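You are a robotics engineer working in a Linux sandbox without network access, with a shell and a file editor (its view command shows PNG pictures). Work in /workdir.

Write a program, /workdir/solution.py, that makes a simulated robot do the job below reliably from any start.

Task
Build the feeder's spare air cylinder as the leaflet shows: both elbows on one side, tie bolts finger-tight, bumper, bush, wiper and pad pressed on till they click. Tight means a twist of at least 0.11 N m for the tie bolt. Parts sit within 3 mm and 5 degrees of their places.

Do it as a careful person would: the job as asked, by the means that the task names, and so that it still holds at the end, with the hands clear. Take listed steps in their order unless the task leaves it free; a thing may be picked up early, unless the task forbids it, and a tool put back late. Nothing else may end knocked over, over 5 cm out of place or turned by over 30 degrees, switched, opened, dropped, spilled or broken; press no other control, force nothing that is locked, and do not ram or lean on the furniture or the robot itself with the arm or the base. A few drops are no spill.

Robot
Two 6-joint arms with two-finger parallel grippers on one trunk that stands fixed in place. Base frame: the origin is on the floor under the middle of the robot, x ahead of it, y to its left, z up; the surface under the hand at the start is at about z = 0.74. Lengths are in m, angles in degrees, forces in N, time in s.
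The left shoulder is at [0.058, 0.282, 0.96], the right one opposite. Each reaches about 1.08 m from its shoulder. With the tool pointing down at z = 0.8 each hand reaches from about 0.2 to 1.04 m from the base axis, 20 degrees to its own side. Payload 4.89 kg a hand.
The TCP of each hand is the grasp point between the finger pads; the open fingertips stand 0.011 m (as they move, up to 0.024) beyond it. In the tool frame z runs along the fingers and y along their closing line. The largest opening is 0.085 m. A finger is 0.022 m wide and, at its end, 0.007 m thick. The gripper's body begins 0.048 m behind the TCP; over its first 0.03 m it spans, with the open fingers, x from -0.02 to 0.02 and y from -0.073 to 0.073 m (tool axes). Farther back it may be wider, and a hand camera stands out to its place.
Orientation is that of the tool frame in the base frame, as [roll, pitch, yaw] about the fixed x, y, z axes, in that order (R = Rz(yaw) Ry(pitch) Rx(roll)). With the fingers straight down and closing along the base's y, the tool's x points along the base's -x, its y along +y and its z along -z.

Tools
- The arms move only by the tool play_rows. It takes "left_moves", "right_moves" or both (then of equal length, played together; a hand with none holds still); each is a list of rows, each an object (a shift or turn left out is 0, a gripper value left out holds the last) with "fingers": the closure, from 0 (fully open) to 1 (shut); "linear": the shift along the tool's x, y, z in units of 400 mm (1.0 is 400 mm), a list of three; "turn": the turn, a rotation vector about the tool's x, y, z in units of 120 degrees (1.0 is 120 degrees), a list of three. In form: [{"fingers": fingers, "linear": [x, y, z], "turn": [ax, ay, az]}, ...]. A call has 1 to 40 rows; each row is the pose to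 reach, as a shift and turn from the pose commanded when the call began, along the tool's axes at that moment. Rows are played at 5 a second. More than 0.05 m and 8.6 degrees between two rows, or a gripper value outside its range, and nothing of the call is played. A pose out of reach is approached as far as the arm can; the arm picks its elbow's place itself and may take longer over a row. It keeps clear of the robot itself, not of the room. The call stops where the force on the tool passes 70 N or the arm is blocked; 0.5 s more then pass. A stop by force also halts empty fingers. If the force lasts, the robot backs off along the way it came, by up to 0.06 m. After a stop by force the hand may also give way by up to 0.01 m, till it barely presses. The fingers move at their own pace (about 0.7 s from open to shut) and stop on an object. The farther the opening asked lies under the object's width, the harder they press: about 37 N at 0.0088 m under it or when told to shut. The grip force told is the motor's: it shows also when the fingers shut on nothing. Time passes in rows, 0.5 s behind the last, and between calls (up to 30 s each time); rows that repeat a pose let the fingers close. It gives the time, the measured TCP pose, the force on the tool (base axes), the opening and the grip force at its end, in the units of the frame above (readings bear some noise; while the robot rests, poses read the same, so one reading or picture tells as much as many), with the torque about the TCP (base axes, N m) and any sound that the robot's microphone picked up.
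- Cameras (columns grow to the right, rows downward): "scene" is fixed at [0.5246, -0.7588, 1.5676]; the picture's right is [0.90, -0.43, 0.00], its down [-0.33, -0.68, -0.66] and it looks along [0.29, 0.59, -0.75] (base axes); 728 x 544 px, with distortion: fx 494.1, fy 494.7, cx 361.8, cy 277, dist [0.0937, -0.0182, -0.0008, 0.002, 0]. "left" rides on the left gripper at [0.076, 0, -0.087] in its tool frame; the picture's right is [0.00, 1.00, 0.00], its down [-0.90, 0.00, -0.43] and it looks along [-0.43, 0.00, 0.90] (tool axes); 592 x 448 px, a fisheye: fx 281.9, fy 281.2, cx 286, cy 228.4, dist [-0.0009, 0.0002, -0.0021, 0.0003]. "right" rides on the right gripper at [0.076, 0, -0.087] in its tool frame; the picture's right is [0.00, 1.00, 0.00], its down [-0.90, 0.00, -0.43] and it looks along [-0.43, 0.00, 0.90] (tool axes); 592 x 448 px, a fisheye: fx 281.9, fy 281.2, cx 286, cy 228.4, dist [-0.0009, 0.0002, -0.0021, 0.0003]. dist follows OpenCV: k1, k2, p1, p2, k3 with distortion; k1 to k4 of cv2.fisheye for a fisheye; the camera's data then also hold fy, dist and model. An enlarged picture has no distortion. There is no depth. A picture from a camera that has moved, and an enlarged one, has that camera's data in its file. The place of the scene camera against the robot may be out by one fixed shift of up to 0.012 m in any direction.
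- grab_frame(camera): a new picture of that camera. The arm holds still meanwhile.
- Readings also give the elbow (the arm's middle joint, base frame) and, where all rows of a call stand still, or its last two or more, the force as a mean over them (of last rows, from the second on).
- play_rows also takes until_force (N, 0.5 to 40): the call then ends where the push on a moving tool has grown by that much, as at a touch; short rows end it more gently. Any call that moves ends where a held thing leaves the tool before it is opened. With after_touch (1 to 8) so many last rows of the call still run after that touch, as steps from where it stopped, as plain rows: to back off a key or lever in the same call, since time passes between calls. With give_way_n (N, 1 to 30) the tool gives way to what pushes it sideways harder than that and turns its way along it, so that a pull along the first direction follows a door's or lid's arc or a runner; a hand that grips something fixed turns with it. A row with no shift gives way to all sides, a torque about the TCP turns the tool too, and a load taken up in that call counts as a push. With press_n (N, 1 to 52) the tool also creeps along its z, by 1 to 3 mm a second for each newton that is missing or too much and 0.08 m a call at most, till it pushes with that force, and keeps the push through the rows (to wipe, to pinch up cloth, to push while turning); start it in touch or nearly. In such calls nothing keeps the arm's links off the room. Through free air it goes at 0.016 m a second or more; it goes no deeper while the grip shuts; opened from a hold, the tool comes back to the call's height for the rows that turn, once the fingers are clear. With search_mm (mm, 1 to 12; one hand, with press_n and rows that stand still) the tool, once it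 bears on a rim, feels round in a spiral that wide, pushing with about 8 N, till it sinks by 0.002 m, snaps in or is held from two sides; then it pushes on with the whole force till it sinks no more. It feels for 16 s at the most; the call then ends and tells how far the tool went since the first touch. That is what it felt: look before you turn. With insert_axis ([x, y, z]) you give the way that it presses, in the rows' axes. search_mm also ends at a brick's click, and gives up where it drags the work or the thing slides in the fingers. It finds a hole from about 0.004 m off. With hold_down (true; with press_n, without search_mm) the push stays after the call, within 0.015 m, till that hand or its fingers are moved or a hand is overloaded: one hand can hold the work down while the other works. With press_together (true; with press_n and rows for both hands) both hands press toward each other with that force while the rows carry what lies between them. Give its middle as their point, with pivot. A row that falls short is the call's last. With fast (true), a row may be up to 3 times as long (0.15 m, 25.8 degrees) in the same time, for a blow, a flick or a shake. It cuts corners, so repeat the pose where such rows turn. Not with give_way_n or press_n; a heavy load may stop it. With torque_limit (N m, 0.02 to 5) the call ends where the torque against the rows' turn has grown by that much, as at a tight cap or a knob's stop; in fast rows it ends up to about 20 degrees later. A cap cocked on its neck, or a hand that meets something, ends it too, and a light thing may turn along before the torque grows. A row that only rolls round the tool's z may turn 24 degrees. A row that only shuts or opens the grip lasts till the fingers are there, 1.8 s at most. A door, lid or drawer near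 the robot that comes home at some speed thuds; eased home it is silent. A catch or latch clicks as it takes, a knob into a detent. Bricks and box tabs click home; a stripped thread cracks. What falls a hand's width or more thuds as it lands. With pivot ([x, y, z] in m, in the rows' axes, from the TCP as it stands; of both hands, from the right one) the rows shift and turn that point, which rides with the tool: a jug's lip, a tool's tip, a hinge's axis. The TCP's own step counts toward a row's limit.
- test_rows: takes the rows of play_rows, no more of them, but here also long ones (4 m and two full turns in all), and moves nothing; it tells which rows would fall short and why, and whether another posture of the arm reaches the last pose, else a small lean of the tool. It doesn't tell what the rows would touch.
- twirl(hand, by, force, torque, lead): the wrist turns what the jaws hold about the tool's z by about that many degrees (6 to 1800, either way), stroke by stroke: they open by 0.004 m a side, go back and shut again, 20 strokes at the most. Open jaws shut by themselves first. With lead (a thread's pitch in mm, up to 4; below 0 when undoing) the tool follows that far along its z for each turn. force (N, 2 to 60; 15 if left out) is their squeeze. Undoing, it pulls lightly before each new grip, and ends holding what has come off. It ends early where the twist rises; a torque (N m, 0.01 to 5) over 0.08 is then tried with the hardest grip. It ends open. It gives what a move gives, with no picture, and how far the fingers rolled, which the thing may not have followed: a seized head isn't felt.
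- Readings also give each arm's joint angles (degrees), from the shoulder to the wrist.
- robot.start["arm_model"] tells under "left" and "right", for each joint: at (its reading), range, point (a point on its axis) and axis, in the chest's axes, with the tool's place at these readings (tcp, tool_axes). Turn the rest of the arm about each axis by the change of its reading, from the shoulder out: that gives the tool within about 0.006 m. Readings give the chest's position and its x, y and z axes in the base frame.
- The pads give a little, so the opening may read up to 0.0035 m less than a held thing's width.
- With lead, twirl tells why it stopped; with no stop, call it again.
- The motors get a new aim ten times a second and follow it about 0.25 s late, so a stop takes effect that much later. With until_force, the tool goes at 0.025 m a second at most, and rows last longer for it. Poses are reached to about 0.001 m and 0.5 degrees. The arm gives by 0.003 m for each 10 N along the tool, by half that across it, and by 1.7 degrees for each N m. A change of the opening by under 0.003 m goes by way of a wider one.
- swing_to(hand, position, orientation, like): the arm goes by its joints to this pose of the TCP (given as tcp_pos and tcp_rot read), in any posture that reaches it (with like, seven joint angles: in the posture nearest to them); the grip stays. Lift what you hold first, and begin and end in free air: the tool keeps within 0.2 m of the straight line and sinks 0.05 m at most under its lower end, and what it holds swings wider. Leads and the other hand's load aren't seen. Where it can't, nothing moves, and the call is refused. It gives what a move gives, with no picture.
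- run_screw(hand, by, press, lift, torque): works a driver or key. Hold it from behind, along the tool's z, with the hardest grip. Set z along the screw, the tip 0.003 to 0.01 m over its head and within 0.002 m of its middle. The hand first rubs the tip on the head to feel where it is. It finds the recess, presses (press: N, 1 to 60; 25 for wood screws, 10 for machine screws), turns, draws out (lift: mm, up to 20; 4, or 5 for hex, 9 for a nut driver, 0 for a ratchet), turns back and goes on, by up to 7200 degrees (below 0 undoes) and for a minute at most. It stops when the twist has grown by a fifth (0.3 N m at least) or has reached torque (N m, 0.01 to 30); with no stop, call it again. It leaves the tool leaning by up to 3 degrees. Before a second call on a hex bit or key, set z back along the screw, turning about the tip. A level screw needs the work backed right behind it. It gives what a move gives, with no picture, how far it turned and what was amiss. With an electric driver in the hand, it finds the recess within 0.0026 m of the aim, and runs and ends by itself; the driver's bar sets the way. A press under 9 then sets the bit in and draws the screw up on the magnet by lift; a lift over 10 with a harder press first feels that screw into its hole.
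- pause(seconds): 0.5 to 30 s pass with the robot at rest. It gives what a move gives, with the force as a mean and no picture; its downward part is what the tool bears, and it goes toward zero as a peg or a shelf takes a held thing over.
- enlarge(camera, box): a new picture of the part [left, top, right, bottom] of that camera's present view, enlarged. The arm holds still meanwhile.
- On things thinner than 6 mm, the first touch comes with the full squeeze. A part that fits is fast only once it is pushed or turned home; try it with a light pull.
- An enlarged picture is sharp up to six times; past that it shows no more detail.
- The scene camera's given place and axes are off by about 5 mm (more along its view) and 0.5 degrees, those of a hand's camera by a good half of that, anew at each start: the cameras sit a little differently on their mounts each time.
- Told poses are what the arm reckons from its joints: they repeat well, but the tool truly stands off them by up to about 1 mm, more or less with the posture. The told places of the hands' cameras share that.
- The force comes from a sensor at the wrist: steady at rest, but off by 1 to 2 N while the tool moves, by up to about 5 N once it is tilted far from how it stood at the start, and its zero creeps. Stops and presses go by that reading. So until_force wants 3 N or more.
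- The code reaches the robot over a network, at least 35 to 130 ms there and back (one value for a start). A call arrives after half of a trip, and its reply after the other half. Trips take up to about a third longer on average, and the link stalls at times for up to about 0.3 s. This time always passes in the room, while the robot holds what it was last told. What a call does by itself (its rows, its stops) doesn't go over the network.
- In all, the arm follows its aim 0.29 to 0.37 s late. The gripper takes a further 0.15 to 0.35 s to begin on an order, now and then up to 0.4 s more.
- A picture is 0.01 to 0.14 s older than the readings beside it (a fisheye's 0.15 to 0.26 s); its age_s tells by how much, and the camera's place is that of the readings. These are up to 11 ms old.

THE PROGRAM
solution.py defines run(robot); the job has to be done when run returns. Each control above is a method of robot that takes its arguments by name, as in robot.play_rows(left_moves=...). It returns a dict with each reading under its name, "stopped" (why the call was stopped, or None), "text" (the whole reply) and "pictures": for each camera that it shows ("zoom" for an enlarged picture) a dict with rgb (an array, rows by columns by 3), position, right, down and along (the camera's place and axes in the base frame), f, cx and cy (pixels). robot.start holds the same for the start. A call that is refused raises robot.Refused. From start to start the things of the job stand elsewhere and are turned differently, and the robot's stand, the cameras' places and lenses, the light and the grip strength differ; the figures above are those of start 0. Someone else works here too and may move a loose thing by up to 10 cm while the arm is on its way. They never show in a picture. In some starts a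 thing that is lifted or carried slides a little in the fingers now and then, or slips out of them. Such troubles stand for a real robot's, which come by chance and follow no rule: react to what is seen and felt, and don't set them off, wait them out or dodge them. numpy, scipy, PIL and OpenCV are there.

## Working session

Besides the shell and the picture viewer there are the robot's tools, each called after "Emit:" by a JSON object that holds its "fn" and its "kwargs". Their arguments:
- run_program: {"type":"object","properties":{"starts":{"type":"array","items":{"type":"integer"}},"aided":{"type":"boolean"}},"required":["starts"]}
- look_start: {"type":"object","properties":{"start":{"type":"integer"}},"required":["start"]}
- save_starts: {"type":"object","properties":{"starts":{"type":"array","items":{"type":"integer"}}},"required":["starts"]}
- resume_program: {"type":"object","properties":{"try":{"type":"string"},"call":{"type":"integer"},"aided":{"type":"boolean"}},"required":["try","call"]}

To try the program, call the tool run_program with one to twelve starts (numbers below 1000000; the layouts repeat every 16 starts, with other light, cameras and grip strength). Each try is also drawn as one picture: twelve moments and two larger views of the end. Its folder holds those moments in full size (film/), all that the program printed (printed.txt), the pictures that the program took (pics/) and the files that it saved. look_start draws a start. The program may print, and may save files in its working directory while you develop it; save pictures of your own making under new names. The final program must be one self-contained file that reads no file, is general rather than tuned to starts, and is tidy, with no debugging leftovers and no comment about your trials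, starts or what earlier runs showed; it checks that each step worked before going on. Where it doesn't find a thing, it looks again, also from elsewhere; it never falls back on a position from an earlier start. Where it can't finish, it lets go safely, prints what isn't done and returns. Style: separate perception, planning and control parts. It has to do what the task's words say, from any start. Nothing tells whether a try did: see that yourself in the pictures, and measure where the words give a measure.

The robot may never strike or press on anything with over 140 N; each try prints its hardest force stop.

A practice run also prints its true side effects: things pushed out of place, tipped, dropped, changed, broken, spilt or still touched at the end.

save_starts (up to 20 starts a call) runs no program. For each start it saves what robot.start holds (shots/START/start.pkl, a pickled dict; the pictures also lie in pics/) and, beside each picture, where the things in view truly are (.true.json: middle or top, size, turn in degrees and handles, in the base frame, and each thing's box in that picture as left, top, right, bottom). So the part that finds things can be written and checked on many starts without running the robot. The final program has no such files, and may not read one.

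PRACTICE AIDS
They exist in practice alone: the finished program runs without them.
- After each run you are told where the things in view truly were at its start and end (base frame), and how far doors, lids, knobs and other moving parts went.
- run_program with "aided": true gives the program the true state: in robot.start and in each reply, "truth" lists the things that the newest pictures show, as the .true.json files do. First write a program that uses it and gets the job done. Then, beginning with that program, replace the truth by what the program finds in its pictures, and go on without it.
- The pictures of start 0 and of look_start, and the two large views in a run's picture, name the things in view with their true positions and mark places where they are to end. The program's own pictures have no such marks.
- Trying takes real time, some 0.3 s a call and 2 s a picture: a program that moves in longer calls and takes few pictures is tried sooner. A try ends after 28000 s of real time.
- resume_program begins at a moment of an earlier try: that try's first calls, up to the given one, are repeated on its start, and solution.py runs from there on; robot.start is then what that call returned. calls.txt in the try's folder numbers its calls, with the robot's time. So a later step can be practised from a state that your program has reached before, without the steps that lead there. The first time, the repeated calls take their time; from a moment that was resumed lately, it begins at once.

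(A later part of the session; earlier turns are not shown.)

```bash
cd /workdir; cat dev/g_job.py
```

```text
# ======================================================================================
# The job
# ======================================================================================

class Job:
    """Takes the leaflet's steps in order, and checks each before going on."""

    ATTEMPTS = 7
    SURVEY_SPOTS = {"left": [(0.58, 0.3), (0.88, 0.3), (0.88, 0.0)], "right": [(0.58, -0.36), (0.88, -0.36), (0.58, -0.02)]}

    def __init__(self, robot):
        self.bench = Bench(BENCH_HEIGHT)
        self.planner = Planner(robot.start, self.bench)
        self.eyes = Eyes(robot, self.bench)
        readings = dict(robot.start)
        self.hands = {hand: Hand(robot, hand, readings, self.planner) for hand in HANDS}
        self.surveys = 0
        self.origins = {}
        self.unfinished = []

    def park(self, hand):
        rest = self.planner.rest(hand)
        if np.linalg.norm(self.hands[hand].tool.p - rest.p) > 0.02:
            self.hands[hand].travel(rest)

    def use(self, hand):
        """That hand, with the other one out of its way."""
        self.park(HANDS[1 - HANDS.index(hand)])
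        return self.hands[hand]

    # ---- finding things

    def survey(self):
        """Maps the loose things anew, each time from slightly different spots."""
        shift = about_z(130 * self.surveys)[:2, 0] * (0.06 if self.surveys else 0.0)
        self.surveys += 1
        views = []
        for hand, spots in self.SURVEY_SPOTS.items():
            arm = self.use(hand)
            for spot in spots:
                arm.travel(self.planner.lookout(hand, *(spot + shift)))
                if arm.opening < 0.08:
                    arm.set_opening(FULL_OPENING)
                views.append(self.eyes.wide(arm))
        before = {thing: self.bench.places.pop(thing) for thing in self.bench.loose()}
        survey = Survey(views, self.bench)
        survey.enter_all()
        self.bench.places = {**{thing: frame for thing, frame in before.items() if thing not in BOLTS}, **self.bench.places}
        return survey

    def prepare(self):
        """Maps the bench and calibrates both cameras on the fixture."""
        for hand, arm in self.hands.items():
            arm.glide(self.planner.rest(hand), 0.04)
        survey = self.survey()
        while self.surveys < 3 and not all(thing in self.bench.places for thing in (FIXTURE, *RACKS, *LEAFLET_ORDER)):
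            survey = self.survey()
        if FIXTURE not in self.bench.places:
            raise Trouble("the fixture was not found")
        sightings = [self.calibrate(self.use(hand)) for hand in HANDS]
        self.bench.places[FIXTURE] = Frame(np.mean([sighting.frame.p for sighting in sightings], axis=0),
                                           Rotation.from_matrix([s.frame.R for s in sightings]).mean().as_matrix())
        for view in survey.views:
            view.frame = view.frame.nudged(self.eyes.mounts[view.hand])
        survey.refine()

    def calibrate(self, arm):
        for _ in range(3):
            views = []
            for pose in self.planner.viewpoints(arm.hand, self.bench.fixture.p + 0.04 * UP):
                arm.travel(pose)
                views.append(self.eyes.close_up(arm, FIXTURE.shape, self.bench.fixture, 0.016, (0.035, 1)))
            sighting = self.eyes.calibrate(arm.hand, views)
            if sighting.support > 0.5:
                self.bench.places[FIXTURE] = sighting.frame
                return sighting
        raise Trouble("the fixture could not be measured")

    def search_seat(self, arm, part):
        """Looks for the part on the assembly from two sides; gives the better sighting."""
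        sightings = [Sighting(self.bench.seat(part), 0.0)]
        for pose in list(self.planner.viewpoints(arm.hand, self.bench.seat(part).p + part.grip * MM * UP))[:2]:
            arm.travel(pose)
            sightings.append(self.eyes.at_seat(arm, part))
        return max(sightings, key=lambda sighting: sighting.support)

    def locate(self, part):
        """Makes sure from above that the part, and what stands round it, are where the map has them."""
        if part in self.bench.places:
            x, y, _ = self.bench.places[part].p
            arm = self.use("left" if y > 0 else "right")
            arm.travel(self.planner.lookout(arm.hand, x - 0.02, y))
            gone = self.eyes.missing(self.eyes.wide(arm))
            if not gone:
                return
            for thing in gone:
                del self.bench.places[thing]
        self.survey()
        if part not in self.bench.places:
            sighting = self.search_seat(self.use("right"), part)
            if sighting.support < 0.7 or not self.bench.threaded(part, sighting.frame):
                raise Trouble(f"the {part.name} was not found")
            self.bench.places[part] = sighting.frame

    def sight(self, arm, part):
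        """Measures the part from just above it."""
        sighting = self.eyes.standing(arm, part)
        if sighting.support < 0.5:
            del self.bench.places[part]
            raise Trouble(f"the {part.name} is not where it was")
        leaning_seal = part is SEAL and sighting.frame.lean > 4
        self.bench.places[part] = downhill(sighting.frame) if leaning_seal else sighting.frame
        return self.bench.places[part]

    # ---- fetching a part

    def prise_seal(self):
        """The seal sits too close round its peg to be gripped till one side of it is lifted."""
        way = self.planner.prising(self.bench.places[SEAL])
        if way is None:
            raise Trouble("there is no room to get at the seal")
        arm, side = self.use(way.hand), np.sign(way.tilt)
        arm.set_opening(way.opening)
        arm.travel(prising_pose(self.bench.places[SEAL], way.yaw, side, 34, 30))
        frame = self.sight(arm, SEAL)
        if self.bench.on_peg(frame):
            self.bench.places[SEAL] = prised(frame, way.yaw, side)
            arm.prise(frame, way)

    def take(self, part, grasp):
        """Grips the part and, unless it is on the assembly already, lifts it clear."""
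        arm, planned = self.use(grasp.hand), grasp.tool(part, self.bench.places[part])
        arm.set_opening(grasp.opening)
        arm.travel(planned.shifted((part.shape.height - part.grip * MM + 0.028) * UP))
        frame = self.sight(arm, part)
        turned = np.degrees(Rotation.from_matrix(planned.R.T @ grasp.tool(part, frame).R).magnitude())
        if turned > 20 or (part is SEAL and self.bench.on_peg(frame)) or not self.planner.still_clear(part, frame, grasp):
            raise Trouble(f"the {part.name} does not lie as expected")
        arm.grip(part, frame, grasp)
        del self.bench.places[part]
        if not self.bench.threaded(part, frame):
            self.origins[part] = frame
        if part is SEAL or not self.bench.threaded(part, frame):
            arm.lift(lift_for(part) * (frame.axis if part in BOLTS else UP))
        return arm

    def set_down(self, arm, frame):
        part = arm.part
        arm.travel(arm.carrying(frame.shifted(lift_for(part) * UP)))
        arm.lower(frame, -4, 13 if part is SEAL else 4)
        self.bench.places[part] = arm.held
        arm.withdraw()

    def fetch(self, part):
        """Takes the part in a way that lets it be fitted; gives the hand and the seat, turned to suit."""
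        if part not in self.bench.places or not self.bench.threaded(part, self.bench.places[part]):
            self.locate(part)
        if part is SEAL and self.bench.on_peg(self.bench.places[part]):
            self.prise_seal()
        _, take, fit = self.planner.transfer(part, self.bench.places[part])
        if take is None:
            detour = self.planner.detour(part, self.bench.places[part])
            if detour is None:
                raise Trouble(f"there is no room to take the {part.name}")
            first, put, spot = detour
            self.set_down(self.take(part, first), spot @ upright([0, 0, 0], put.yaw - first.yaw))
            _, take, fit = self.planner.transfer(part, self.bench.places[part])
            if take is None:
                raise Trouble(f"there is still no room to take the {part.name}")
        return self.take(part, take), self.bench.seat(part) @ upright([0, 0, 0], fit.yaw - take.yaw)

    # ---- fitting a part

    def regauge(self, arm):
        """Measures how the part sits in the fingers."""
        sighting, view = self.eyes.in_hand(arm)
        if sighting.support > 0.7:
            arm.hold = arm.tool.inverse() @ sighting.frame
        return view

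    def insert(self, arm, seat, anew):
        """Brings the held part down to its seat: from where it is if that is on the way, else from above."""
        part = arm.part
        depth, home = (4, 6) if part.clicks else (-4, 13 if part is SEAL else 2.2)
        for from_above in (anew or not self.bench.threaded(part, arm.held), True):
            if from_above:
                arm.travel(arm.carrying(seat.shifted((part.entry * MM + HOVER) * UP)))
                view = self.regauge(arm)
                if part in BOLTS and not arm.lower(seat.shifted(self.eyes.bolt_hole(arm, view)), part.entry - 8, part.entry - 4):
                    continue
            if arm.lower(seat, depth, home):
                if part.clicks and not arm.clicked():
                    arm.push_home(seat)
                return
        raise Trouble(f"the {part.name} does not go home")

    def tamp_seal(self, arm):
        yaw, opening = tool_angles(arm.aim.R)[0], 0.052
        place = self.bench.seat(SEAL).p + (SEAL.shape.height + fingertip(opening)) * UP
        for turn in (0, -90 * np.sign(yaw or 1)):
            arm.tamp(Frame(place, tool_turn(yaw + turn, 0)), opening, [6])

    def confirm(self, arm, part):
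        """Looks whether the part that was let go sits on its seat."""
        sighting = self.eyes.at_seat(arm, part)
        if part is SEAL and self.bench.threaded(part, sighting.frame) and not self.bench.seated(part, sighting.frame):
            self.tamp_seal(arm)
            sighting = self.eyes.at_seat(arm, part)
        if sighting.support < 0.3:
            sighting = self.search_seat(arm, part)
        if sighting.support < 0.3:
            del self.bench.places[part]
            raise Trouble(f"the {part.name} is not on the assembly")
        if sighting.support > 0.6 and not self.bench.seated(part, sighting.frame):
            self.bench.places[part] = sighting.frame
            raise Trouble(f"the {part.name} does not sit right")
        if part.clicks:
            raise Trouble(f"the {part.name} has not clicked")

    def attempt(self, part, anew=False):
        arm, seat = self.fetch(part)
        self.insert(arm, seat, anew)
        self.bench.places[part] = self.bench.seat(part)
        on_top = arm.tool.shifted((part.shape.height - part.grip * MM) * UP)
        arm.withdraw()
        if part.clicks and not arm.clicked():
            arm.tamp(on_top, max(part.width - 14, 20) * MM, [12, 18, 26])
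        if not (part.clicks and arm.clicked()):
            self.confirm(arm, part)
        self.bench.fitted.add(part)

    def free_hands(self):
        """Puts back what a hand still holds, and notes where a part that it has lost may be."""
        for arm in self.hands.values():
            part = arm.part
            if part is None:
                continue
            origin = self.origins.get(part) or self.planner.free_spots(arm.hand, part)[0]
            if arm.holds(part):
                self.set_down(arm, origin)
                continue
            for frame in (origin, self.bench.seat(part)):
                if np.linalg.norm((arm.held.p - frame.p)[:2]) < 0.012:
                    self.bench.places[part] = frame
            arm.let_go()

    def fit(self, part):
        for _ in range(self.ATTEMPTS):
            try:
                self.free_hands()
                return self.attempt(part)
            except Trouble as trouble:
                print(f"Trying again: {trouble}.")
        raise Trouble(f"the {part.name} could not be fitted")

    def reset(self, bolt):
        """Draws a bolt that does not bite and sets it in anew."""
        self.bench.fitted.discard(bolt)
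        try:
            self.attempt(bolt, anew=True)
        except Trouble:
            self.fit(bolt)

    def tighten(self, bolt):
        for turn in range(4):
            if turn == 2:
                self.reset(bolt)
            try:
                grasp = self.planner.turning(bolt)
                if grasp is None:
                    raise Trouble(f"no hand can turn {bolt.name}")
                return self.use(grasp.hand).tighten(bolt, self.bench.seat(bolt), grasp)
            except Trouble as trouble:
                print(f"Trying again: {trouble}.")
        self.unfinished.append(f"{bolt.name} is not tight")

    def build(self):
        self.prepare()
        for part in LEAFLET_ORDER:
            self.fit(part)
            if part is BOLTS[-1]:
                for bolt in BOLTS:
                    self.tighten(bolt)

    def leave(self):
        self.free_hands()
        for hand in HANDS:
            self.park(hand)


def run(robot):
    job = Job(robot)
    for stage in (job.build, job.leave):
        try:
            stage()
        except Trouble as trouble:
            print(f"Stopped: {trouble}.")
    undone = [f"the {part.name} is not fitted" for part in LEAFLET_ORDER if part not in job.bench.fitted] + job.unfinished
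    print("Not done: " + "; ".join(undone) + "." if undone else "The cylinder is built.")
```

```bash
cd /workdir; cat dev/a_model.py dev/b_shape.py
```

```text
"""Builds the spare air cylinder on its fixture, step by step as the leaflet shows.

Parts: geometry (shapes of things and of the robot), perception, planning, control, job.
Lengths are in metres and angles in degrees unless a name or a table says otherwise.
"""
from dataclasses import dataclass, replace

import cv2
import numpy as np
from scipy.spatial import cKDTree
from scipy.spatial.transform import Rotation

# ======================================================================================
# Geometry
# ======================================================================================

MM = 0.001
UP = np.array([0.0, 0.0, 1.0])
TOOL_DOWN = np.diag([-1.0, 1.0, -1.0])
HANDS = ("left", "right")
BENCH_HEIGHT = 0.74
FULL_OPENING = 0.085
CAMERA_PLACE = np.array([0.076, 0.0, -0.087])
CAMERA_LOOK = np.array([-0.43, 0.0, 0.903])


def unit(v):
    return v / (np.linalg.norm(v, axis=-1, keepdims=True) + 1e-12)


def about_z(angle):
    c, s = np.cos(np.radians(angle)), np.sin(np.radians(angle))
    return np.array([[c, -s, 0.0], [s, c, 0.0], [0.0, 0.0, 1.0]])


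def angle_between(a, b):
    return float(np.degrees(np.arccos(np.clip(unit(a) @ unit(b), -1, 1))))


def wrapped(angle, period=360.0):
    return (angle + period / 2) % period - period / 2


@dataclass(frozen=True)
class Frame:
    """A place and an orientation."""
    p: np.ndarray
    R: np.ndarray

    def __matmul__(self, other):
        return Frame(self.p + self.R @ other.p, self.R @ other.R)

    def inverse(self):
        return Frame(-self.R.T @ self.p, self.R.T)

    def to_world(self, points):
        return points @ self.R.T + self.p

    def to_local(self, points):
        return (points - self.p) @ self.R

    def shifted(self, shift):
        return Frame(self.p + shift, self.R)

    def nudged(self, step):
        """Shifted by step[:3] and turned by step[3:] (radians), along its own axes."""
        return self @ Frame(np.asarray(step[:3]), Rotation.from_rotvec(step[3:]).as_matrix())

    def swung(self, pivot, axis, angle):
        turn = Rotation.from_rotvec(np.radians(angle) * axis).as_matrix()
        return Frame(pivot + turn @ (self.p - pivot), turn @ self.R)

    @property
    def axis(self):
        return self.R[:, 2]

    @property
    def lean(self):
        return angle_between(self.axis, UP)

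    @property
    def heading(self):
        return float(np.degrees(np.arctan2(self.R[1, 0], self.R[0, 0])))


def upright(place, heading=0.0):
    return Frame(np.array(place, float), about_z(heading))


def downhill(frame):
    """A leaning frame, turned about its own axis so that its x points down the slope."""
    return frame @ upright([0, 0, 0], np.degrees(np.arctan2(-frame.R[2, 1], -frame.R[2, 0])))


def tool_turn(yaw, tilt, roll=0.0):
    """Fingers down, then tilted to point towards the heading yaw, with the camera underneath."""
    return Rotation.from_euler("ZYX", [yaw, -tilt, roll], degrees=True).as_matrix() @ TOOL_DOWN


def tool_angles(R):
    return Rotation.from_matrix(R @ TOOL_DOWN).as_euler("ZYX", degrees=True) * [1, -1, 1]


def in_boxes(points, boxes):
    inside = np.zeros(points.shape[:-1], bool)
    for box in boxes:
        inside |= ((points > box[:, 0]) & (points < box[:, 1])).all(-1)
    return inside


def box_surface(box, spacing):
    ticks = [np.linspace(low, high, int((high - low) / spacing) + 2) for low, high in box]
    grid = np.stack(np.meshgrid(*ticks), -1).reshape(-1, 3)
    return grid[~in_boxes(grid, [box + np.array([1e-6, -1e-6])])]


class Shape:
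    """A thing as a turned profile (r, z; anticlockwise) and boxes, given in mm.

    Its origin is the middle of its foot. The first box is its main block, holes (x, y, z, r) are
    circles on faces that look up, and marks (r, z) are lines round its wall.
    """

    def __init__(self, profile, boxes=(), holes=(), marks=()):
        self.profile = np.array(profile, float) * MM
        self.boxes = np.array(boxes, float).reshape(-1, 3, 2) * MM
        self.radius, self.height = self.profile.max(0)
        self.section = np.zeros((int(self.height / 1e-4) + 3, int(self.radius / 1e-4) + 3), np.uint8)
        cv2.fillPoly(self.section, [np.round(self.profile / 1e-4).astype(np.int32)], 1)
        self.section = cv2.erode(self.section, np.ones((3, 3), np.uint8))
        sides = list(zip(self.profile, np.roll(self.profile, -1, axis=0)))
        self.walls = [(a[0], a[1], b[1]) for a, b in sides if a[0] == b[0] and b[1] - a[1] > 2 * MM]
        edges = list(self._rims()) + list(self._box_edges()) + list(self._holes(holes)) + list(self._marks(marks))
        self.edges = [np.vstack(column) for column in zip(*edges)]
        skin = [self._circle(r, z, int(r / (0.6 * MM)) + 1)[0] for a, b in sides
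                for r, z in np.linspace(a, b, int(np.linalg.norm(b - a) / (5 * MM)) + 1, endpoint=False)
                if np.linalg.norm(b - a) > 1.5 * MM]
        self.skin = np.vstack(skin + [box_surface(box, 6 * MM) for box in self.boxes])
        self.span = np.hypot(self.skin[:, 0], self.skin[:, 1]).max()

    @staticmethod
    def _circle(r, z, count):
        a = np.linspace(0, 2 * np.pi, count, endpoint=False)
        outward = np.c_[np.cos(a), np.sin(a), 0 * a]
        return r * outward + z * UP, outward

    def _rims(self):
        """Edges as (points, tangents, normals of the face on one side, normals of the other)."""
        normals = unit(np.roll(self.profile, -1, axis=0) - self.profile)[:, ::-1] * [1, -1]
        for (r, z), before, after in zip(self.profile, np.roll(normals, 1, axis=0), normals):
            if r > 0:
                points, out = self._circle(r, z, int(14 + 2 * r / MM))
                yield points, np.cross(UP, out), before[0] * out + before[1] * UP, after[0] * out + after[1] * UP

    def _holes(self, holes):
        for x, y, z, r in np.array(holes, float).reshape(-1, 4) * MM:
            points, out = self._circle(r, z, 24)
            yield points + [x, y, 0], np.cross(UP, out), 0 * out + UP, 0 * out - UP

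    def _marks(self, marks):
        for r, z in np.array(marks, float).reshape(-1, 2) * MM:
            points, out = self._circle(r, z, 60)
            yield points, np.cross(UP, out), out, 0 * out

    def _box_edges(self):
        for (_, half_x), (_, half_y), (low, high) in self.boxes[:1]:
            half = np.array([half_x, half_y, 0])
            for side in range(4):
                out, along, _ = about_z(90 * side).T
                run = np.linspace(-0.94, 0.94, 24)[:, None] * half * along
                rise = np.linspace(low + 2 * MM, high - 2 * MM, 8)[:, None] * UP
                for points, *directions in ((half * out + run + high * UP, along, out, UP),
                                            (half * out + run + low * UP, along, out, -UP),
                                            (half * (out + along) + rise, UP, out, along)):
                    yield (points, *(0 * points + d for d in directions))

    def contains(self, points):
        r = np.round(np.hypot(points[..., 0], points[..., 1]) / 1e-4).astype(int)
        z = np.round(points[..., 2] / 1e-4).astype(int)
        rows, columns = self.section.shape
        inside = (z >= 0) & (self.section[np.clip(z, 0, rows - 1), np.minimum(r, columns - 1)] > 0)
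        return inside | in_boxes(points, self.boxes)

    def outline(self, eye):
        """Points and tangents of the edges that face eye, and which of them are contours."""
        points, tangents, first, second = self.edges
        facing = [((eye - points) * normals).sum(1) > 0 for normals in (first, second)]
        shown = facing[0] | facing[1]
        found = [(points[shown], tangents[shown], (facing[0] ^ facing[1])[shown])]
        away, bearing = np.hypot(eye[0], eye[1]), np.arctan2(eye[1], eye[0])
        for r, low, high in self.walls:
            if away > 1.5 * r:
                z = np.linspace(low + 0.5 * MM, high - 0.5 * MM, int(np.clip((high - low) / MM, 4, 70)))
                for a in (bearing - np.arccos(r / away), bearing + np.arccos(r / away)):
                    line = np.c_[r * np.cos(a) + 0 * z, r * np.sin(a) + 0 * z, z]
                    found.append((line, 0 * line + UP, np.ones(len(z), bool)))
        return [np.concatenate(column) for column in zip(*found)]


def ring_shape(inner, outer, height, lead=1.0, edge=0.4):
    return Shape([(inner + lead, 0), (outer - edge, 0), (outer, edge), (outer, height - edge),
                  (outer - edge, height), (inner + lead, height), (inner, height - lead), (inner, lead)])


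def block_shape(length, width, height):
    return Shape([(0, 0), (2, 0), (2, 2), (0, 2)], [(-length / 2, length / 2, -width / 2, width / 2, 0, height)])


@dataclass(frozen=True)
class Face:
    """The level face by which a thing is known from above: a ring, or a rectangle; in mm."""
    colour: str
    height: float
    inner: float = 0
    outer: float = np.inf
    sides: tuple = (np.inf, np.inf)

    @property
    def size(self):
        return min(self.outer, np.hypot(*self.sides) / 2)

    @property
    def headings(self):
        if np.isfinite(self.outer):
            return [0.0]
        return np.arange(0, 90 if self.sides[0] == self.sides[1] else 180, np.degrees(6 / self.size))

    def covers(self, x, y):
        r = np.hypot(x, y)
        return (r >= self.inner) & (r <= self.outer) & (abs(x) <= self.sides[0] / 2) & (abs(y) <= self.sides[1] / 2)

    def points(self):
        x, y = np.mgrid[-self.size:self.size:25j, -self.size:self.size:25j]
        return np.dstack([x, y, 0 * x + self.height])[self.covers(x, y)] * MM


@dataclass(frozen=True, eq=False)
class Thing:
    name: str
    shape: Shape
    face: Face
    foot: float        # height of its foot over the bench where it is laid out; all heights in mm


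@dataclass(frozen=True, eq=False)
class Part(Thing):
    width: float       # across the place where it is gripped
    grip: float        # height of the fingers' lowest point over its foot
    tilts: tuple       # tilts of the hand that keep it clear of the rod, best first
    seat: float        # height of its foot over the bench when fitted
    entry: float       # height over the seat at which it first meets the assembly
    clicks: bool = False


BOLT_PLACES = [(24, 24), (-24, -24), (24, -24), (-24, 24)]

FIXTURE = Thing("fixture", Shape(
    [(0, 40), (24.6, 40), (24.6, 49), (23.6, 50), (17.5, 50), (16.5, 49), (16.5, 47), (0, 47)],
    boxes=[(-33, 33, -33, 33, 12, 40), (-55, 55, -76, 76, 0, 12), (-18, 18, -49, 49, 12, 26),
           (-62, -33, -6, 6, 21, 33), (-47, -37, -26, 0, 22, 32)],
    holes=[(x, y, 40, 4.0) for x, y in BOLT_PLACES]), Face("slate", 12, 52, sides=(110, 152)), 0)
PEG_BOARD = Thing("peg board", block_shape(280, 72, 12), Face("wood", 12, sides=(280, 72)), 0)
HOLDER = Thing("bolt holder", block_shape(180, 56, 50), Face("wood", 50, sides=(180, 56)), 0)
STAND = Thing("piston stand", block_shape(72, 72, 16), Face("wood", 16, 7, sides=(72, 72)), 0)
RACKS = (PEG_BOARD, HOLDER, STAND)
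HOLDER_HOLES = (-67.5, -22.5, 22.5, 67.5)

ANY_TILT, SLANTED = (0, 15, 25, 35, 5, -3, -8), (45, 41, 49)

SEAL = Part("green seal", ring_shape(25.1, 29.5, 5, 0.8), Face("green", 5, 25.1, 29.5), 18, 6.8, 0, (7, -7), 40, 12)
CUSHION = Part("black cushion", ring_shape(6, 16, 12), Face("black", 12, 0, 16), 0, 32, 4, ANY_TILT, 47, 3)
ROD = Part("piston rod", Shape(
    [(0, 0), (4.6, 0), (5.6, 1), (5.6, 9), (23.5, 9), (24.5, 10), (24.5, 13.8), (24.5, 20.4), (24.5, 24), (23.5, 25),
     (12, 25), (12, 32), (11, 33), (8, 33), (8, 185), (6, 187), (0, 187)]),
    Face("grey", 25, 12, 24.5), 0, 16, 158, (25, 15, 35, 0, 45), 50, 9)
RING = Part("brown sensing ring", ring_shape(12.5, 22, 8), Face("brown", 8, 13, 22), 18, 44, 1, SLANTED, 75, 162)
BUMPER = Part("orange bumper", ring_shape(8.4, 20, 8), Face("orange", 8, 9, 20), 18, 40, 1, SLANTED, 83, 154, True)
TUBE = Part("white stop tube", ring_shape(8.5, 13.5, 22), Face("grey", 22, 9, 13.5), 0, 27, 3, SLANTED, 91, 146)
BARREL = Part("barrel", ring_shape(25, 28.5, 110, 1.2), Face("grey", 110, 25, 28.5), 0, 57, 76, SLANTED, 45, 192)
CAP = Part("front cap", Shape(
    [(12.4, 0), (23.6, 0), (24.6, 1), (24.6, 6), (16, 7), (16, 30), (16, 41.6), (15.6, 42), (12.4, 42), (11.4, 41),
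     (11.4, 1)],
    boxes=[(-33, 33, -33, 33, 6, 30), (-62, -33, -6, 6, 12, 24), (-47, -37, -26, 0, 13, 23)],
    holes=[(x, y, 30, 3.8) for x, y in BOLT_PLACES]),
    Face("grey", 30, 12, sides=(66, 66)), 0, 66, 9, (45, 41, 49, 37), 149, 88)
BOLT_SHAPE = Shape([(0, 0), (2.95, 0), (2.95, 144), (7.5, 144), (7.5, 170), (2.7, 170), (2.7, 166), (0, 166)],
                   marks=[(2.95, 0), (2.95, 15.5)])
BOLTS = [Part(f"tie bolt {k + 1}", BOLT_SHAPE, Face("black", 170, 0, 7.5), 6, 15, 153, (0, 15, 25, 35, 45), 39, 140)
         for k in range(4)]
BUSH = Part("flanged bush", Shape(
    [(9.3, 0), (10.4, 0), (11, 0.6), (11, 20), (14.9, 20), (14.9, 28.4), (14.4, 29), (9.3, 29), (8.4, 28), (8.4, 1)]),
    Face("brass", 29, 9, 14.7), 0, 30, 22, ANY_TILT, 171, 66, True)
WIPER = Part("blue wiper", ring_shape(8.3, 14.5, 8), Face("blue", 8, 9, 14.5), 18, 29, 2.2, ANY_TILT, 200, 37, True)
PAD = Part("red pusher pad", Shape(
    [(9.4, 0), (13, 0), (13, 10.5), (20, 10.5), (20, 20), (18, 22), (0, 22), (0, 10), (8.4, 10), (8.4, 1)]),
    Face("red", 22, 0, 19), 0, 40, 9, ANY_TILT, 227, 10, True)

LEAFLET_ORDER = [SEAL, CUSHION, ROD, RING, BUMPER, TUBE, BARREL, CAP, *BOLTS, BUSH, WIPER, PAD]


def fingertip(opening):
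    """How far the fingertips stand beyond the TCP."""
    return np.sqrt(0.0572 ** 2 - (opening / 2 - 0.0055) ** 2) - 0.0329


class Gripper:
    """The fingers and their links at one opening, as boxes in the tool frame."""

    def __init__(self, opening, margin=0.0):
        w, tip = opening / 2, fingertip(opening)
        finger = np.array([[(-0.011, 0.011), (w, w + 0.0075), (tip - 0.038, tip)],
                           [(-0.011, 0.011), (w + 0.007, w + 0.014), (tip - 0.042, tip - 0.006)],
                           [(-0.0195, 0.0195), (w, w + 0.032), (tip - 0.058, tip - 0.039)],
                           [(-0.0195, 0.0195), (0.5 * w + 0.005, 0.061 + 0.3 * w), (-0.055, tip - 0.058)],
                           [(-0.0195, 0.0195), (-0.001, 0.065 + 0.2 * w), (-0.1, -0.048)]])
        other = finger.copy()
        other[:, 1] = -finger[:, 1, ::-1]
        self.boxes = np.vstack([finger, other]) + np.array([-margin, margin])

    def contains(self, points):
        return in_boxes(points, self.boxes)


class Bench:
    """The map: what is known of the bench and of the things on it."""

    WALL_GAP = 0.018

    def __init__(self, height):
        self.height = height
        self.edges = np.array([(0.3, 1.2), (-0.6, 0.6)])
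        self.clutter = np.zeros((0, 3))
        self.places = {}
        self.fitted = set()

    @property
    def fixture(self):
        return self.places[FIXTURE]

    @property
    def wall(self):
        return self.edges[1, 1] + self.WALL_GAP

    def loose(self):
        return [thing for thing in self.places if thing is not FIXTURE and thing not in self.fitted]

    def bodies(self, *without):
        return [(thing.shape, frame) for thing, frame in self.places.items() if thing not in without]

    def points(self, *without):
        return np.vstack([self.clutter] + [frame.to_world(shape.skin) for shape, frame in self.bodies(*without)])

    def seat(self, part):
        x, y = BOLT_PLACES[BOLTS.index(part)] if part in BOLTS else (0, 0)
        return self.fixture @ upright(np.array([x, y, part.seat]) * MM)

    def threaded(self, part, frame):
        """Whether the part, at that frame, is on the assembly."""
        x, y, z = self.seat(part).to_local(frame.p) / MM
        return np.hypot(x, y) < 8 and -5 < z < part.entry + 2 and frame.lean < 20

    def seated(self, part, frame):
        return np.linalg.norm(self.seat(part).p - frame.p) < 3 * MM and frame.lean < 4.5

    def on_peg(self, frame):
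        return frame.lean < 4 and abs(frame.p[2] - self.height - SEAL.foot * MM) < 3 * MM
```

```bash
cd /workdir; cat dev/e_plan.py
```

```text
# ======================================================================================
# Planning
# ======================================================================================

HOVER = 0.018            # gap under a carried part while it is measured over the assembly
PRISING_OPENING = 0.03
LONG_STROKE = (30, 0.003)      # on a bolt's head: the turn to either side, and the height over the usual grip
FIRM_STROKE = (18, -0.007)     # more of the pads on the head gives more twist, but less room to turn


class ArmModel:
    """Where an arm's links lie for a tool pose, with the elbow up."""

    def __init__(self, model, chest):
        points = np.array(model["point"]) + chest
        across, wrist_axis, roll_axis = (np.array(model["axis"][k]) for k in (1, 5, 6))

        def in_plane(v):
            return np.linalg.norm(v - (v @ across) * across)

        self.base = points[0]
        self.upper, self.fore = in_plane(points[3] - points[1]), in_plane(points[4] - points[3])
        self.offset = (points[5] - self.base) @ across
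        self.wrist = abs((points[6] - points[5]) @ wrist_axis)
        self.tool = abs((np.array(model["tcp"]) + chest - points[5]) @ roll_axis)

    def posture(self, tool):
        """Spare reach, the last joint's angle and the links as (end, end, radius); None if out of reach."""
        wrist = tool.p - self.tool * tool.axis
        x, y, _ = wrist - self.base
        if np.hypot(x, y) < 0.2:
            return None
        bearing = np.arctan2(y, x) - np.arcsin(self.offset / np.hypot(x, y))
        ahead, left, _ = about_z(np.degrees(bearing)).T
        inward = left * np.sign(self.offset)
        knuckle = unit(np.cross(tool.axis, left))
        bend = wrist - self.wrist * knuckle
        end = bend - self.offset * left
        forward, rise = (end - self.base) @ ahead, end[2] - self.base[2]
        far = np.hypot(forward, rise)
        spare = self.upper + self.fore - far
        roll = np.degrees(np.arctan2(np.cross(-knuckle, tool.R[:, 0]) @ tool.axis, -knuckle @ tool.R[:, 0]))
        if spare < 0.003 or forward < 0.16 or abs(tool.axis @ left) > 0.85 or abs(roll) > 168:
            return None
        lift = np.arctan2(rise, forward) + np.arccos((self.upper ** 2 + far ** 2 - self.fore ** 2) / (2 * self.upper * far))
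        elbow = self.base + self.upper * (np.cos(lift) * ahead + np.sin(lift) * UP)
        links = [(tool.p - 0.13 * tool.axis, wrist - 0.02 * tool.axis, 0.042),
                 (wrist, bend - 0.02 * knuckle, 0.047),
                 (bend, end - 0.015 * inward, 0.05),
                 (end, elbow, 0.052),
                 (elbow + 0.02 * inward, elbow + 0.15 * inward, 0.07),
                 (elbow + 0.138 * inward, self.base + 0.138 * inward, 0.065)]
        return spare, roll, links

    def within_reach(self, tool, spare=0.008):
        """The pose, drawn level towards the middle of the arm's range as far as it has to be."""
        way = unit((tool.p - self.base) * [1, 1, 0])
        way *= -1 if np.linalg.norm((tool.p - self.base)[:2]) > 0.58 else 1
        for pull in np.arange(0, 0.25, 0.005):
            posture = self.posture(tool.shifted(pull * way))
            if posture and posture[0] >= spare:
                return tool.shifted(pull * way)
        return None

    def angles(self, tool):
        """Yaw, tilt and roll, with the yaw counted on the side where the last joint has it."""
        angles, (x, y, _) = tool_angles(tool.R), tool.p - self.tool * tool.axis - self.base
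        bearing = np.degrees(np.arctan2(y, x) - np.arcsin(self.offset / max(np.hypot(x, y), 0.2)))
        return np.r_[bearing + wrapped(angles[0] - bearing), angles[1:]]

    def between(self, start, goal, step=0.04, turn=7.0):
        """Poses from just after start to goal; a thing that is upright at both ends stays so."""
        first, last = self.angles(start), self.angles(goal)
        count = int(max(np.linalg.norm(goal.p - start.p) / step, np.linalg.norm(last - first) / turn)) + 1
        return [Frame(start.p + s * (goal.p - start.p), tool_turn(*(first + s * (last - first))))
                for s in np.arange(1, count + 1) / count]


def box_distances(points, boxes):
    gaps = np.maximum(np.maximum(boxes[:, None, :, 0] - points, points - boxes[:, None, :, 1]), 0)
    return np.sqrt((gaps ** 2).sum(-1).min(1, initial=1.0))


def line_distance(points, a, b):
    along = np.clip((points - a) @ (b - a) / ((b - a) @ (b - a)), 0, 1)
    return np.sqrt(((points - a - along[:, None] * (b - a)) ** 2).sum(1).min(initial=1.0))


HAND_FITTINGS = np.array([[(0.064, 0.099), (-0.021, 0.021), (-0.116, -0.082)],
                          [(0.03, 0.07), (-0.012, 0.012), (-0.128, -0.1)],
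                          [(-0.055, -0.03), (-0.019, 0.019), (-0.121, -0.082)],
                          [(-0.034, 0.034), (-0.034, 0.034), (-0.13, -0.094)]])


def grip_point(part, tilt):
    """Where the part's foot lies in the tool frame when it is held upright with that tilt."""
    sine = np.sin(np.radians(tilt))
    crossing = 0.011 * np.sin(np.radians(np.clip(2 * tilt, -90, 90)))
    rise = part.grip * MM + 0.011 * abs(sine) - crossing * sine
    return np.array([crossing, 0, fingertip(part.width * MM - 0.001)]) - rise * tool_turn(0, tilt)[2]


def tool_for(part, frame, yaw, tilt):
    """The tool's pose that holds the part where it is, with yaw and tilt in the part's own axes."""
    if part is SEAL:
        turn = tool_turn(0, 0, tilt)
        wall = np.array([0, -0.026 * np.sign(tilt), 0.0])
        return frame @ upright([0, 0, 0], yaw) @ Frame(wall - turn[:, 2] * fingertip(0.013), turn)
    turn = frame.R @ tool_turn(yaw, tilt)
    return Frame(frame.p - turn @ grip_point(part, tilt), turn)


def lift_for(part):
    """How far a part is lifted straight up before it is carried off."""
    return 0.06 if part in BOLTS else 0.035


def stroke_poses(bolt, seat, grasp, stroke):
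    """The poses on the bolt's head at the start, in the middle and at the end of a stroke."""
    swing, rise = stroke
    return [tool_for(bolt, seat.shifted(rise * UP), grasp.yaw + turn, grasp.tilt) for turn in (swing, 0, -swing)]


def prising_pose(frame, yaw, side, away, rise):
    """The pose that puts one slanting fingertip away and rise (mm) from the middle of the seal's foot."""
    turn = tool_turn(0, 0, 40 * side)
    finger = np.array([0, -side * PRISING_OPENING / 2, fingertip(PRISING_OPENING)])
    return frame @ upright([0, 0, 0], yaw) @ Frame(np.array([0, -side * away, rise]) * MM - turn @ finger, turn)


def prised(frame, yaw, side):
    """Where the seal lies once that finger has lifted one side of it onto the peg."""
    return downhill((frame @ upright([0, 0, 0], yaw)).nudged([0, 0.006 * side, 0.001, -np.radians(10) * side, 0, 0]))


@dataclass(frozen=True)
class Grasp:
    """A way to come at a part, with yaw and tilt in the part's own axes."""
    hand: str
    yaw: float
    tilt: float
    opening: float
    cost: float = 0.0
    higher: float = 0.0

    def tool(self, part, frame):
        return tool_for(part, frame, self.yaw, self.tilt).shifted(self.higher * frame.axis)


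def cheapest(grasps):
    return min((grasp for grasp in grasps if grasp and np.isfinite(grasp.cost)), key=lambda grasp: grasp.cost, default=None)


class Planner:
    """Chooses grasps, viewpoints and routes that are within reach and clear of everything known."""

    YAWS = np.arange(-180, 180, 15)

    def __init__(self, start, bench):
        self.arms = {hand: ArmModel(start["arm_model"][hand], np.array(start["chest position"])) for hand in HANDS}
        self.bench = bench

    def rest(self, hand):
        base = self.arms[hand].base
        return Frame(np.array([base[0] + 0.3, 0.3 if hand == "left" else -0.48, self.bench.height + 0.36]), tool_turn(0, 0))

    def lookout(self, hand, x, y):
        """A pose high over the bench from where the camera sees all round (x, y)."""
        place = np.array([np.clip(x, 0.45, 0.88), np.clip(y, -0.45, 0.38), self.bench.height + 0.35])
        return self.arms[hand].within_reach(Frame(place, tool_turn(0, 5 if x > 0.8 else 0)))

    def viewpoints(self, hand, point):
        """Poses from which the camera looks at the point from different sides and distances."""
        points, side = self.obstacles(hand), 1 if hand == "right" else -1
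        for yaw, tilt, nearest in ((0, 35, 0.17), (-70, 0, 0.17), (-70, -10, 0.3), (0, -15, 0.32), (110, -10, 0.3), (100, 0, 0.17)):
            turn = tool_turn(yaw * side, tilt)
            for far in np.arange(nearest, 0.45, 0.03):
                pose = self.arms[hand].within_reach(Frame(point - turn @ (CAMERA_PLACE + far * CAMERA_LOOK), turn))
                if pose and min(self.clearance(hand, pose, FULL_OPENING, points)) > 0.04:
                    yield pose
                    break

    def obstacles(self, hand, *without):
        """Points on all that this hand has to keep clear of, the other arm at rest included."""
        other = HANDS[1 - HANDS.index(hand)]
        rest = self.rest(other)
        ball = unit(box_surface(np.array([(-1.0, 1.0)] * 3), 0.8))
        links = self.arms[other].posture(rest)[2] + [(rest.p + 0.05 * UP, rest.p + 0.1 * UP, 0.09)]
        skin = [centre + radius * ball for a, b, radius in links for centre in np.linspace(a, b, 6)]
        return np.vstack([self.bench.points(*without)] + skin)

    def clearance(self, hand, tool, opening, points, load=None, room=True):
        """Least gaps of the fingertips and of all the rest to the points and, with room, to bench and wall."""
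        posture = self.arms[hand].posture(tool)
        if posture is None:
            return -1.0, -1.0
        floor, wall = (self.bench.height, self.bench.wall) if room else (-np.inf, np.inf)
        boxes = np.vstack([Gripper(opening).boxes, HAND_FITTINGS])
        near = tool.to_local(points[((points - (tool.p - 0.05 * tool.axis)) ** 2).sum(1) < 0.17 ** 2])
        over_floor = tool.p[2] + (boxes * tool.R[2][:, None]).min(2).sum(1) - floor
        off_wall = wall - tool.p[1] - (boxes * tool.R[1][:, None]).max(2).sum(1)
        gaps = np.min([box_distances(near, boxes), over_floor, off_wall], axis=0)
        tips = np.isin(np.arange(len(boxes)), (0, 1, 5, 6))
        rest = [gaps[~tips].min()]
        for a, b, radius in posture[2]:
            near = points[((points > np.minimum(a, b) - 0.11) & (points < np.maximum(a, b) + 0.11)).all(1)]
            rest.append(min(line_distance(near, a, b), min(a[2], b[2]) - floor, wall - max(a[1], b[1])) - radius)
        if load:
            shape, frame = load[0], tool @ load[1]
            local = frame.to_local(points)
            beside = np.maximum(np.hypot(local[:, 0], local[:, 1]) - shape.span, 0)
            rest.append(np.hypot(beside, np.maximum(np.abs(local[:, 2] - shape.height / 2) - shape.height / 2, 0)).min())
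        return gaps[tips].min(), min(rest)

    def column_cost(self, hand, tool, opening, points, rise):
        """The cost of coming straight down to a pose from rise above it; infinite if that can't be done."""
        postures = [self.arms[hand].posture(tool.shifted(h * UP)) for h in (0, rise)]
        if None in postures:
            return np.inf
        tips, rest = 1.0, 1.0
        for h in np.linspace(0, rise, int(rise / 0.04) + 2):
            gaps = self.clearance(hand, tool.shifted(h * UP), opening, points)
            tips, rest = min(tips, gaps[0]), min(rest, gaps[1])
            if tips < 0.0015 or rest < 0.004:
                return np.inf
        spare = min(posture[0] for posture in postures)
        return (max(0, 1 - tips / 0.005) + 3 * max(0, 1 - rest / 0.025) ** 2 + 6 * max(0, 1 - rest / 0.008)
                + 2 * max(0, 1 - spare / 0.04) ** 2 + 0.5 * (postures[0][1] / 150) ** 2 + self._rod_cost(hand, tool, opening, points))

    def _rod_cost(self, hand, tool, opening, points):
        """The loose rod falls at a touch, so it is given more room than other things."""
        if ROD not in self.bench.loose():
            return 0.0
        near = points[np.linalg.norm((points - self.bench.places[ROD].p)[:, :2], axis=1) < 0.026]
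        gap = min(self.clearance(hand, tool, opening, near, room=False))
        return 5 * max(0, 1 - gap / 0.03) ** 2

    def best_grasp(self, hand, part, frame, tilt, yaws, opening, rise):
        """The cheapest grasp with one of the yaws, or with any yaw if none are given."""
        def best_of(choices):
            return cheapest(Grasp(hand, yaw, tilt, opening, self.column_cost(
                hand, tool_for(part, frame, yaw, tilt), opening, points, rise)) for yaw in choices)

        points = self.obstacles(hand, part)
        best = best_of(yaws or self.YAWS)
        if not yaws and (best is None or best.cost > 1.5):
            best = cheapest([best, best_of(self.YAWS + 5), best_of(self.YAWS + 10)])
        return best

    def taking(self, hand, part, frame, tilt, yaws=None):
        """The best way to take the part from that frame, or to put it there."""
        if part is SEAL:
            high_side = [-90 * np.sign(tilt)] if frame.lean > 4 else yaws
            return self.best_grasp(hand, part, frame.shifted(0.004 * UP), tilt, high_side, 0.018, lift_for(part))
        if part is CAP:
            yaws = yaws or [0, 180]
        best = self.best_grasp(hand, part, frame, tilt, yaws, part.width * MM + 0.014, lift_for(part))
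        if best is None or best.cost > 2.5:
            higher = min(0.006, 0.25 * (part.face.height - part.grip) * MM) if part is not ROD else 0.006
            cramped = self.best_grasp(hand, part, frame.shifted(higher * UP), tilt, yaws, part.width * MM + 0.008, lift_for(part))
            best = cheapest([best, cramped and replace(cramped, cost=cramped.cost + 1.5, higher=higher)])
        return best

    def still_clear(self, part, frame, grasp):
        """Whether a chosen grasp keeps off other things now that the part has been measured."""
        tool = grasp.tool(part, frame).shifted(0.004 * UP)
        return min(self.clearance(grasp.hand, tool, grasp.opening, self.obstacles(grasp.hand, part))) > 0.001

    def fitting(self, hand, part, tilt):
        """The best way to hold the part at its seat."""
        seat = self.bench.seat(part).shifted((0.014 if part is SEAL else 0.003) * UP)
        yaws = [yaw for yaw in ([0, 180] if part is CAP else self.YAWS) if abs(wrapped(yaw + seat.heading)) < 110]
        return self.best_grasp(hand, part, seat, tilt, yaws, part.width * MM + 0.007, part.entry * MM + HOVER)

    def _across(self, hand, frame):
        return 5 * max(0.0, -frame.p[1] * np.sign(self.arms[hand].base[1]))

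    def transfer(self, part, frame):
        """The best pair of grasps, at the frame and at the part's seat, as (cost, take, fit)."""
        best = (np.inf, None, None)
        for rank, tilt in enumerate(part.tilts):
            for hand in sorted(HANDS, key=lambda hand: self._across(hand, frame)):
                handicap = 0.4 * rank + self._across(hand, frame)
                fit = handicap + 1.0 < best[0] and self.fitting(hand, part, tilt)
                take = fit and self.taking(hand, part, frame, tilt, [fit.yaw] if part is CAP else None)
                if take and take.cost + fit.cost + handicap < best[0]:
                    best = (take.cost + fit.cost + handicap, take, fit)
        return best

    def free_spots(self, hand, part):
        """Frames on the bare bench where the part may be put down, handiest first."""
        (near, far), (right, left) = self.bench.edges
        x, y = np.mgrid[near + 0.08:far - 0.2:0.03, right + 0.1:left - 0.15:0.03]
        spots = np.c_[x.ravel(), y.ravel()]
        room = cKDTree(self.bench.points(part)[:, :2]).query(spots)[0]
        handy = np.array([0.62, 0.6 * self.arms[hand].base[1]])
        order = np.argsort(np.linalg.norm(spots - handy, axis=1) - 2 * np.minimum(room, 0.13))
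        return [upright(np.r_[spots[k], self.bench.height]) for k in order if room[k] > part.shape.span + 0.03]

    def detour(self, part, frame):
        """A way to move the part to a spot from where it can be fitted, as (take, put, spot)."""
        takes = [self.taking(hand, part, frame, tilt) for hand in HANDS
                 for tilt in (part.tilts if part is SEAL else (0, 15, 30, 45))]
        take = cheapest(take and replace(take, cost=take.cost + abs(take.tilt) / 40 + self._across(take.hand, frame))
                        for take in takes)
        for spot in self.free_spots(take.hand, part)[:60] if take else ():
            if part is CAP:
                turned = [spot @ upright([0, 0, 0], self.bench.fixture.heading + turn) for turn in (0, 45, -45)]
            else:
                turned = [spot]
            for place in turned:
                put = self.taking(take.hand, part, place, take.tilt, [take.yaw] if part is CAP else None)
                onward = put and self.transfer(part, place)[1]
                if onward and onward.cost < 1.5:
                    return take, put, place
        return None

    def prising(self, frame):
        """The best side from which to lift the seal's edge onto its peg; the tilt's sign tells the finger."""
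        hand = min(HANDS, key=lambda hand: self._across(hand, frame))
        points, grasps = self.obstacles(hand, SEAL, PEG_BOARD), []
        for yaw in self.YAWS:
            for tilt in SEAL.tilts:
                side = np.sign(tilt)
                cost = self.column_cost(hand, prising_pose(frame, yaw, side, 38, 0), PRISING_OPENING, points, 0.03)
                take = np.isfinite(cost) and self.taking(hand, SEAL, prised(frame, yaw, side), tilt)
                grasps.append(take and Grasp(hand, yaw, tilt, PRISING_OPENING, cost + take.cost))
        return cheapest(grasps)

    def turning(self, bolt):
        """The grasp, in the middle of a stroke, whose fingers close across the way to the rod."""
        seat = self.bench.seat(bolt)
        x, y = BOLT_PLACES[BOLTS.index(bolt)]
        yaw = wrapped(np.degrees(np.arctan2(y, x)) + seat.heading, 180) - seat.heading
        grasps = []
        for hand in HANDS:
            points = self.obstacles(hand, bolt, ROD)
            for tilt in (0, 3):
                grasp = Grasp(hand, yaw, tilt, 0.021)
                cost = sum(self.column_cost(hand, pose, grasp.opening, points, 0.005)
                           for stroke in (LONG_STROKE, FIRM_STROKE) for pose in stroke_poses(bolt, seat, grasp, stroke)[::2])
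                grasps.append(replace(grasp, cost=cost + 2 * tilt))
        return cheapest(grasps)

    def route(self, hand, start, goal, opening, load=None):
        """Poses from start to goal, by way of a roomy place if there is no direct way."""
        path = self._hop(hand, start, goal, opening, load)
        if path is None:
            roomy = Frame(np.array([0.6, 0.7 * self.arms[hand].base[1], self.bench.height + 0.4]), goal.R)
            hops = [self._hop(hand, *ends, opening, load) for ends in ((start, roomy), (roomy, goal))]
            path = None if None in hops else hops[0] + hops[1]
        return path

    def _hop(self, hand, start, goal, opening, load):
        """Poses from start to goal: up, across and down, as low as is clear of things."""
        points, arm, wanted = self.obstacles(hand), self.arms[hand], 0.035
        lowest = max(start.p[2], goal.p[2])
        best = (0.004, None)
        for level in np.arange(lowest, max(lowest, self.bench.height + 0.46) + 0.01, 0.03):
            over = [pose.shifted((level - pose.p[2]) * UP) for pose in (start, goal)]
            legs = [arm.between(start, over[0]), arm.between(*over), arm.between(over[1], goal)]
            path = [arm.within_reach(pose, 0.004) for leg in legs for pose in leg]
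            if any(pose is None for pose in path):
                continue
            gap = wanted
            for k, pose in enumerate(path):
                plumb = any(np.linalg.norm((pose.p - end.p)[:2]) < 1e-4 for end in (start, goal))
                if not plumb or len(legs[0]) - 1 <= k < len(legs[0]) + len(legs[1]):
                    gap = min(gap, *self.clearance(hand, pose, opening, points, load))
                if gap <= best[0]:
                    break
            if gap >= wanted:
                return path
            if gap > best[0] + 0.001:
                best = (gap, path)
        return best[1]
```

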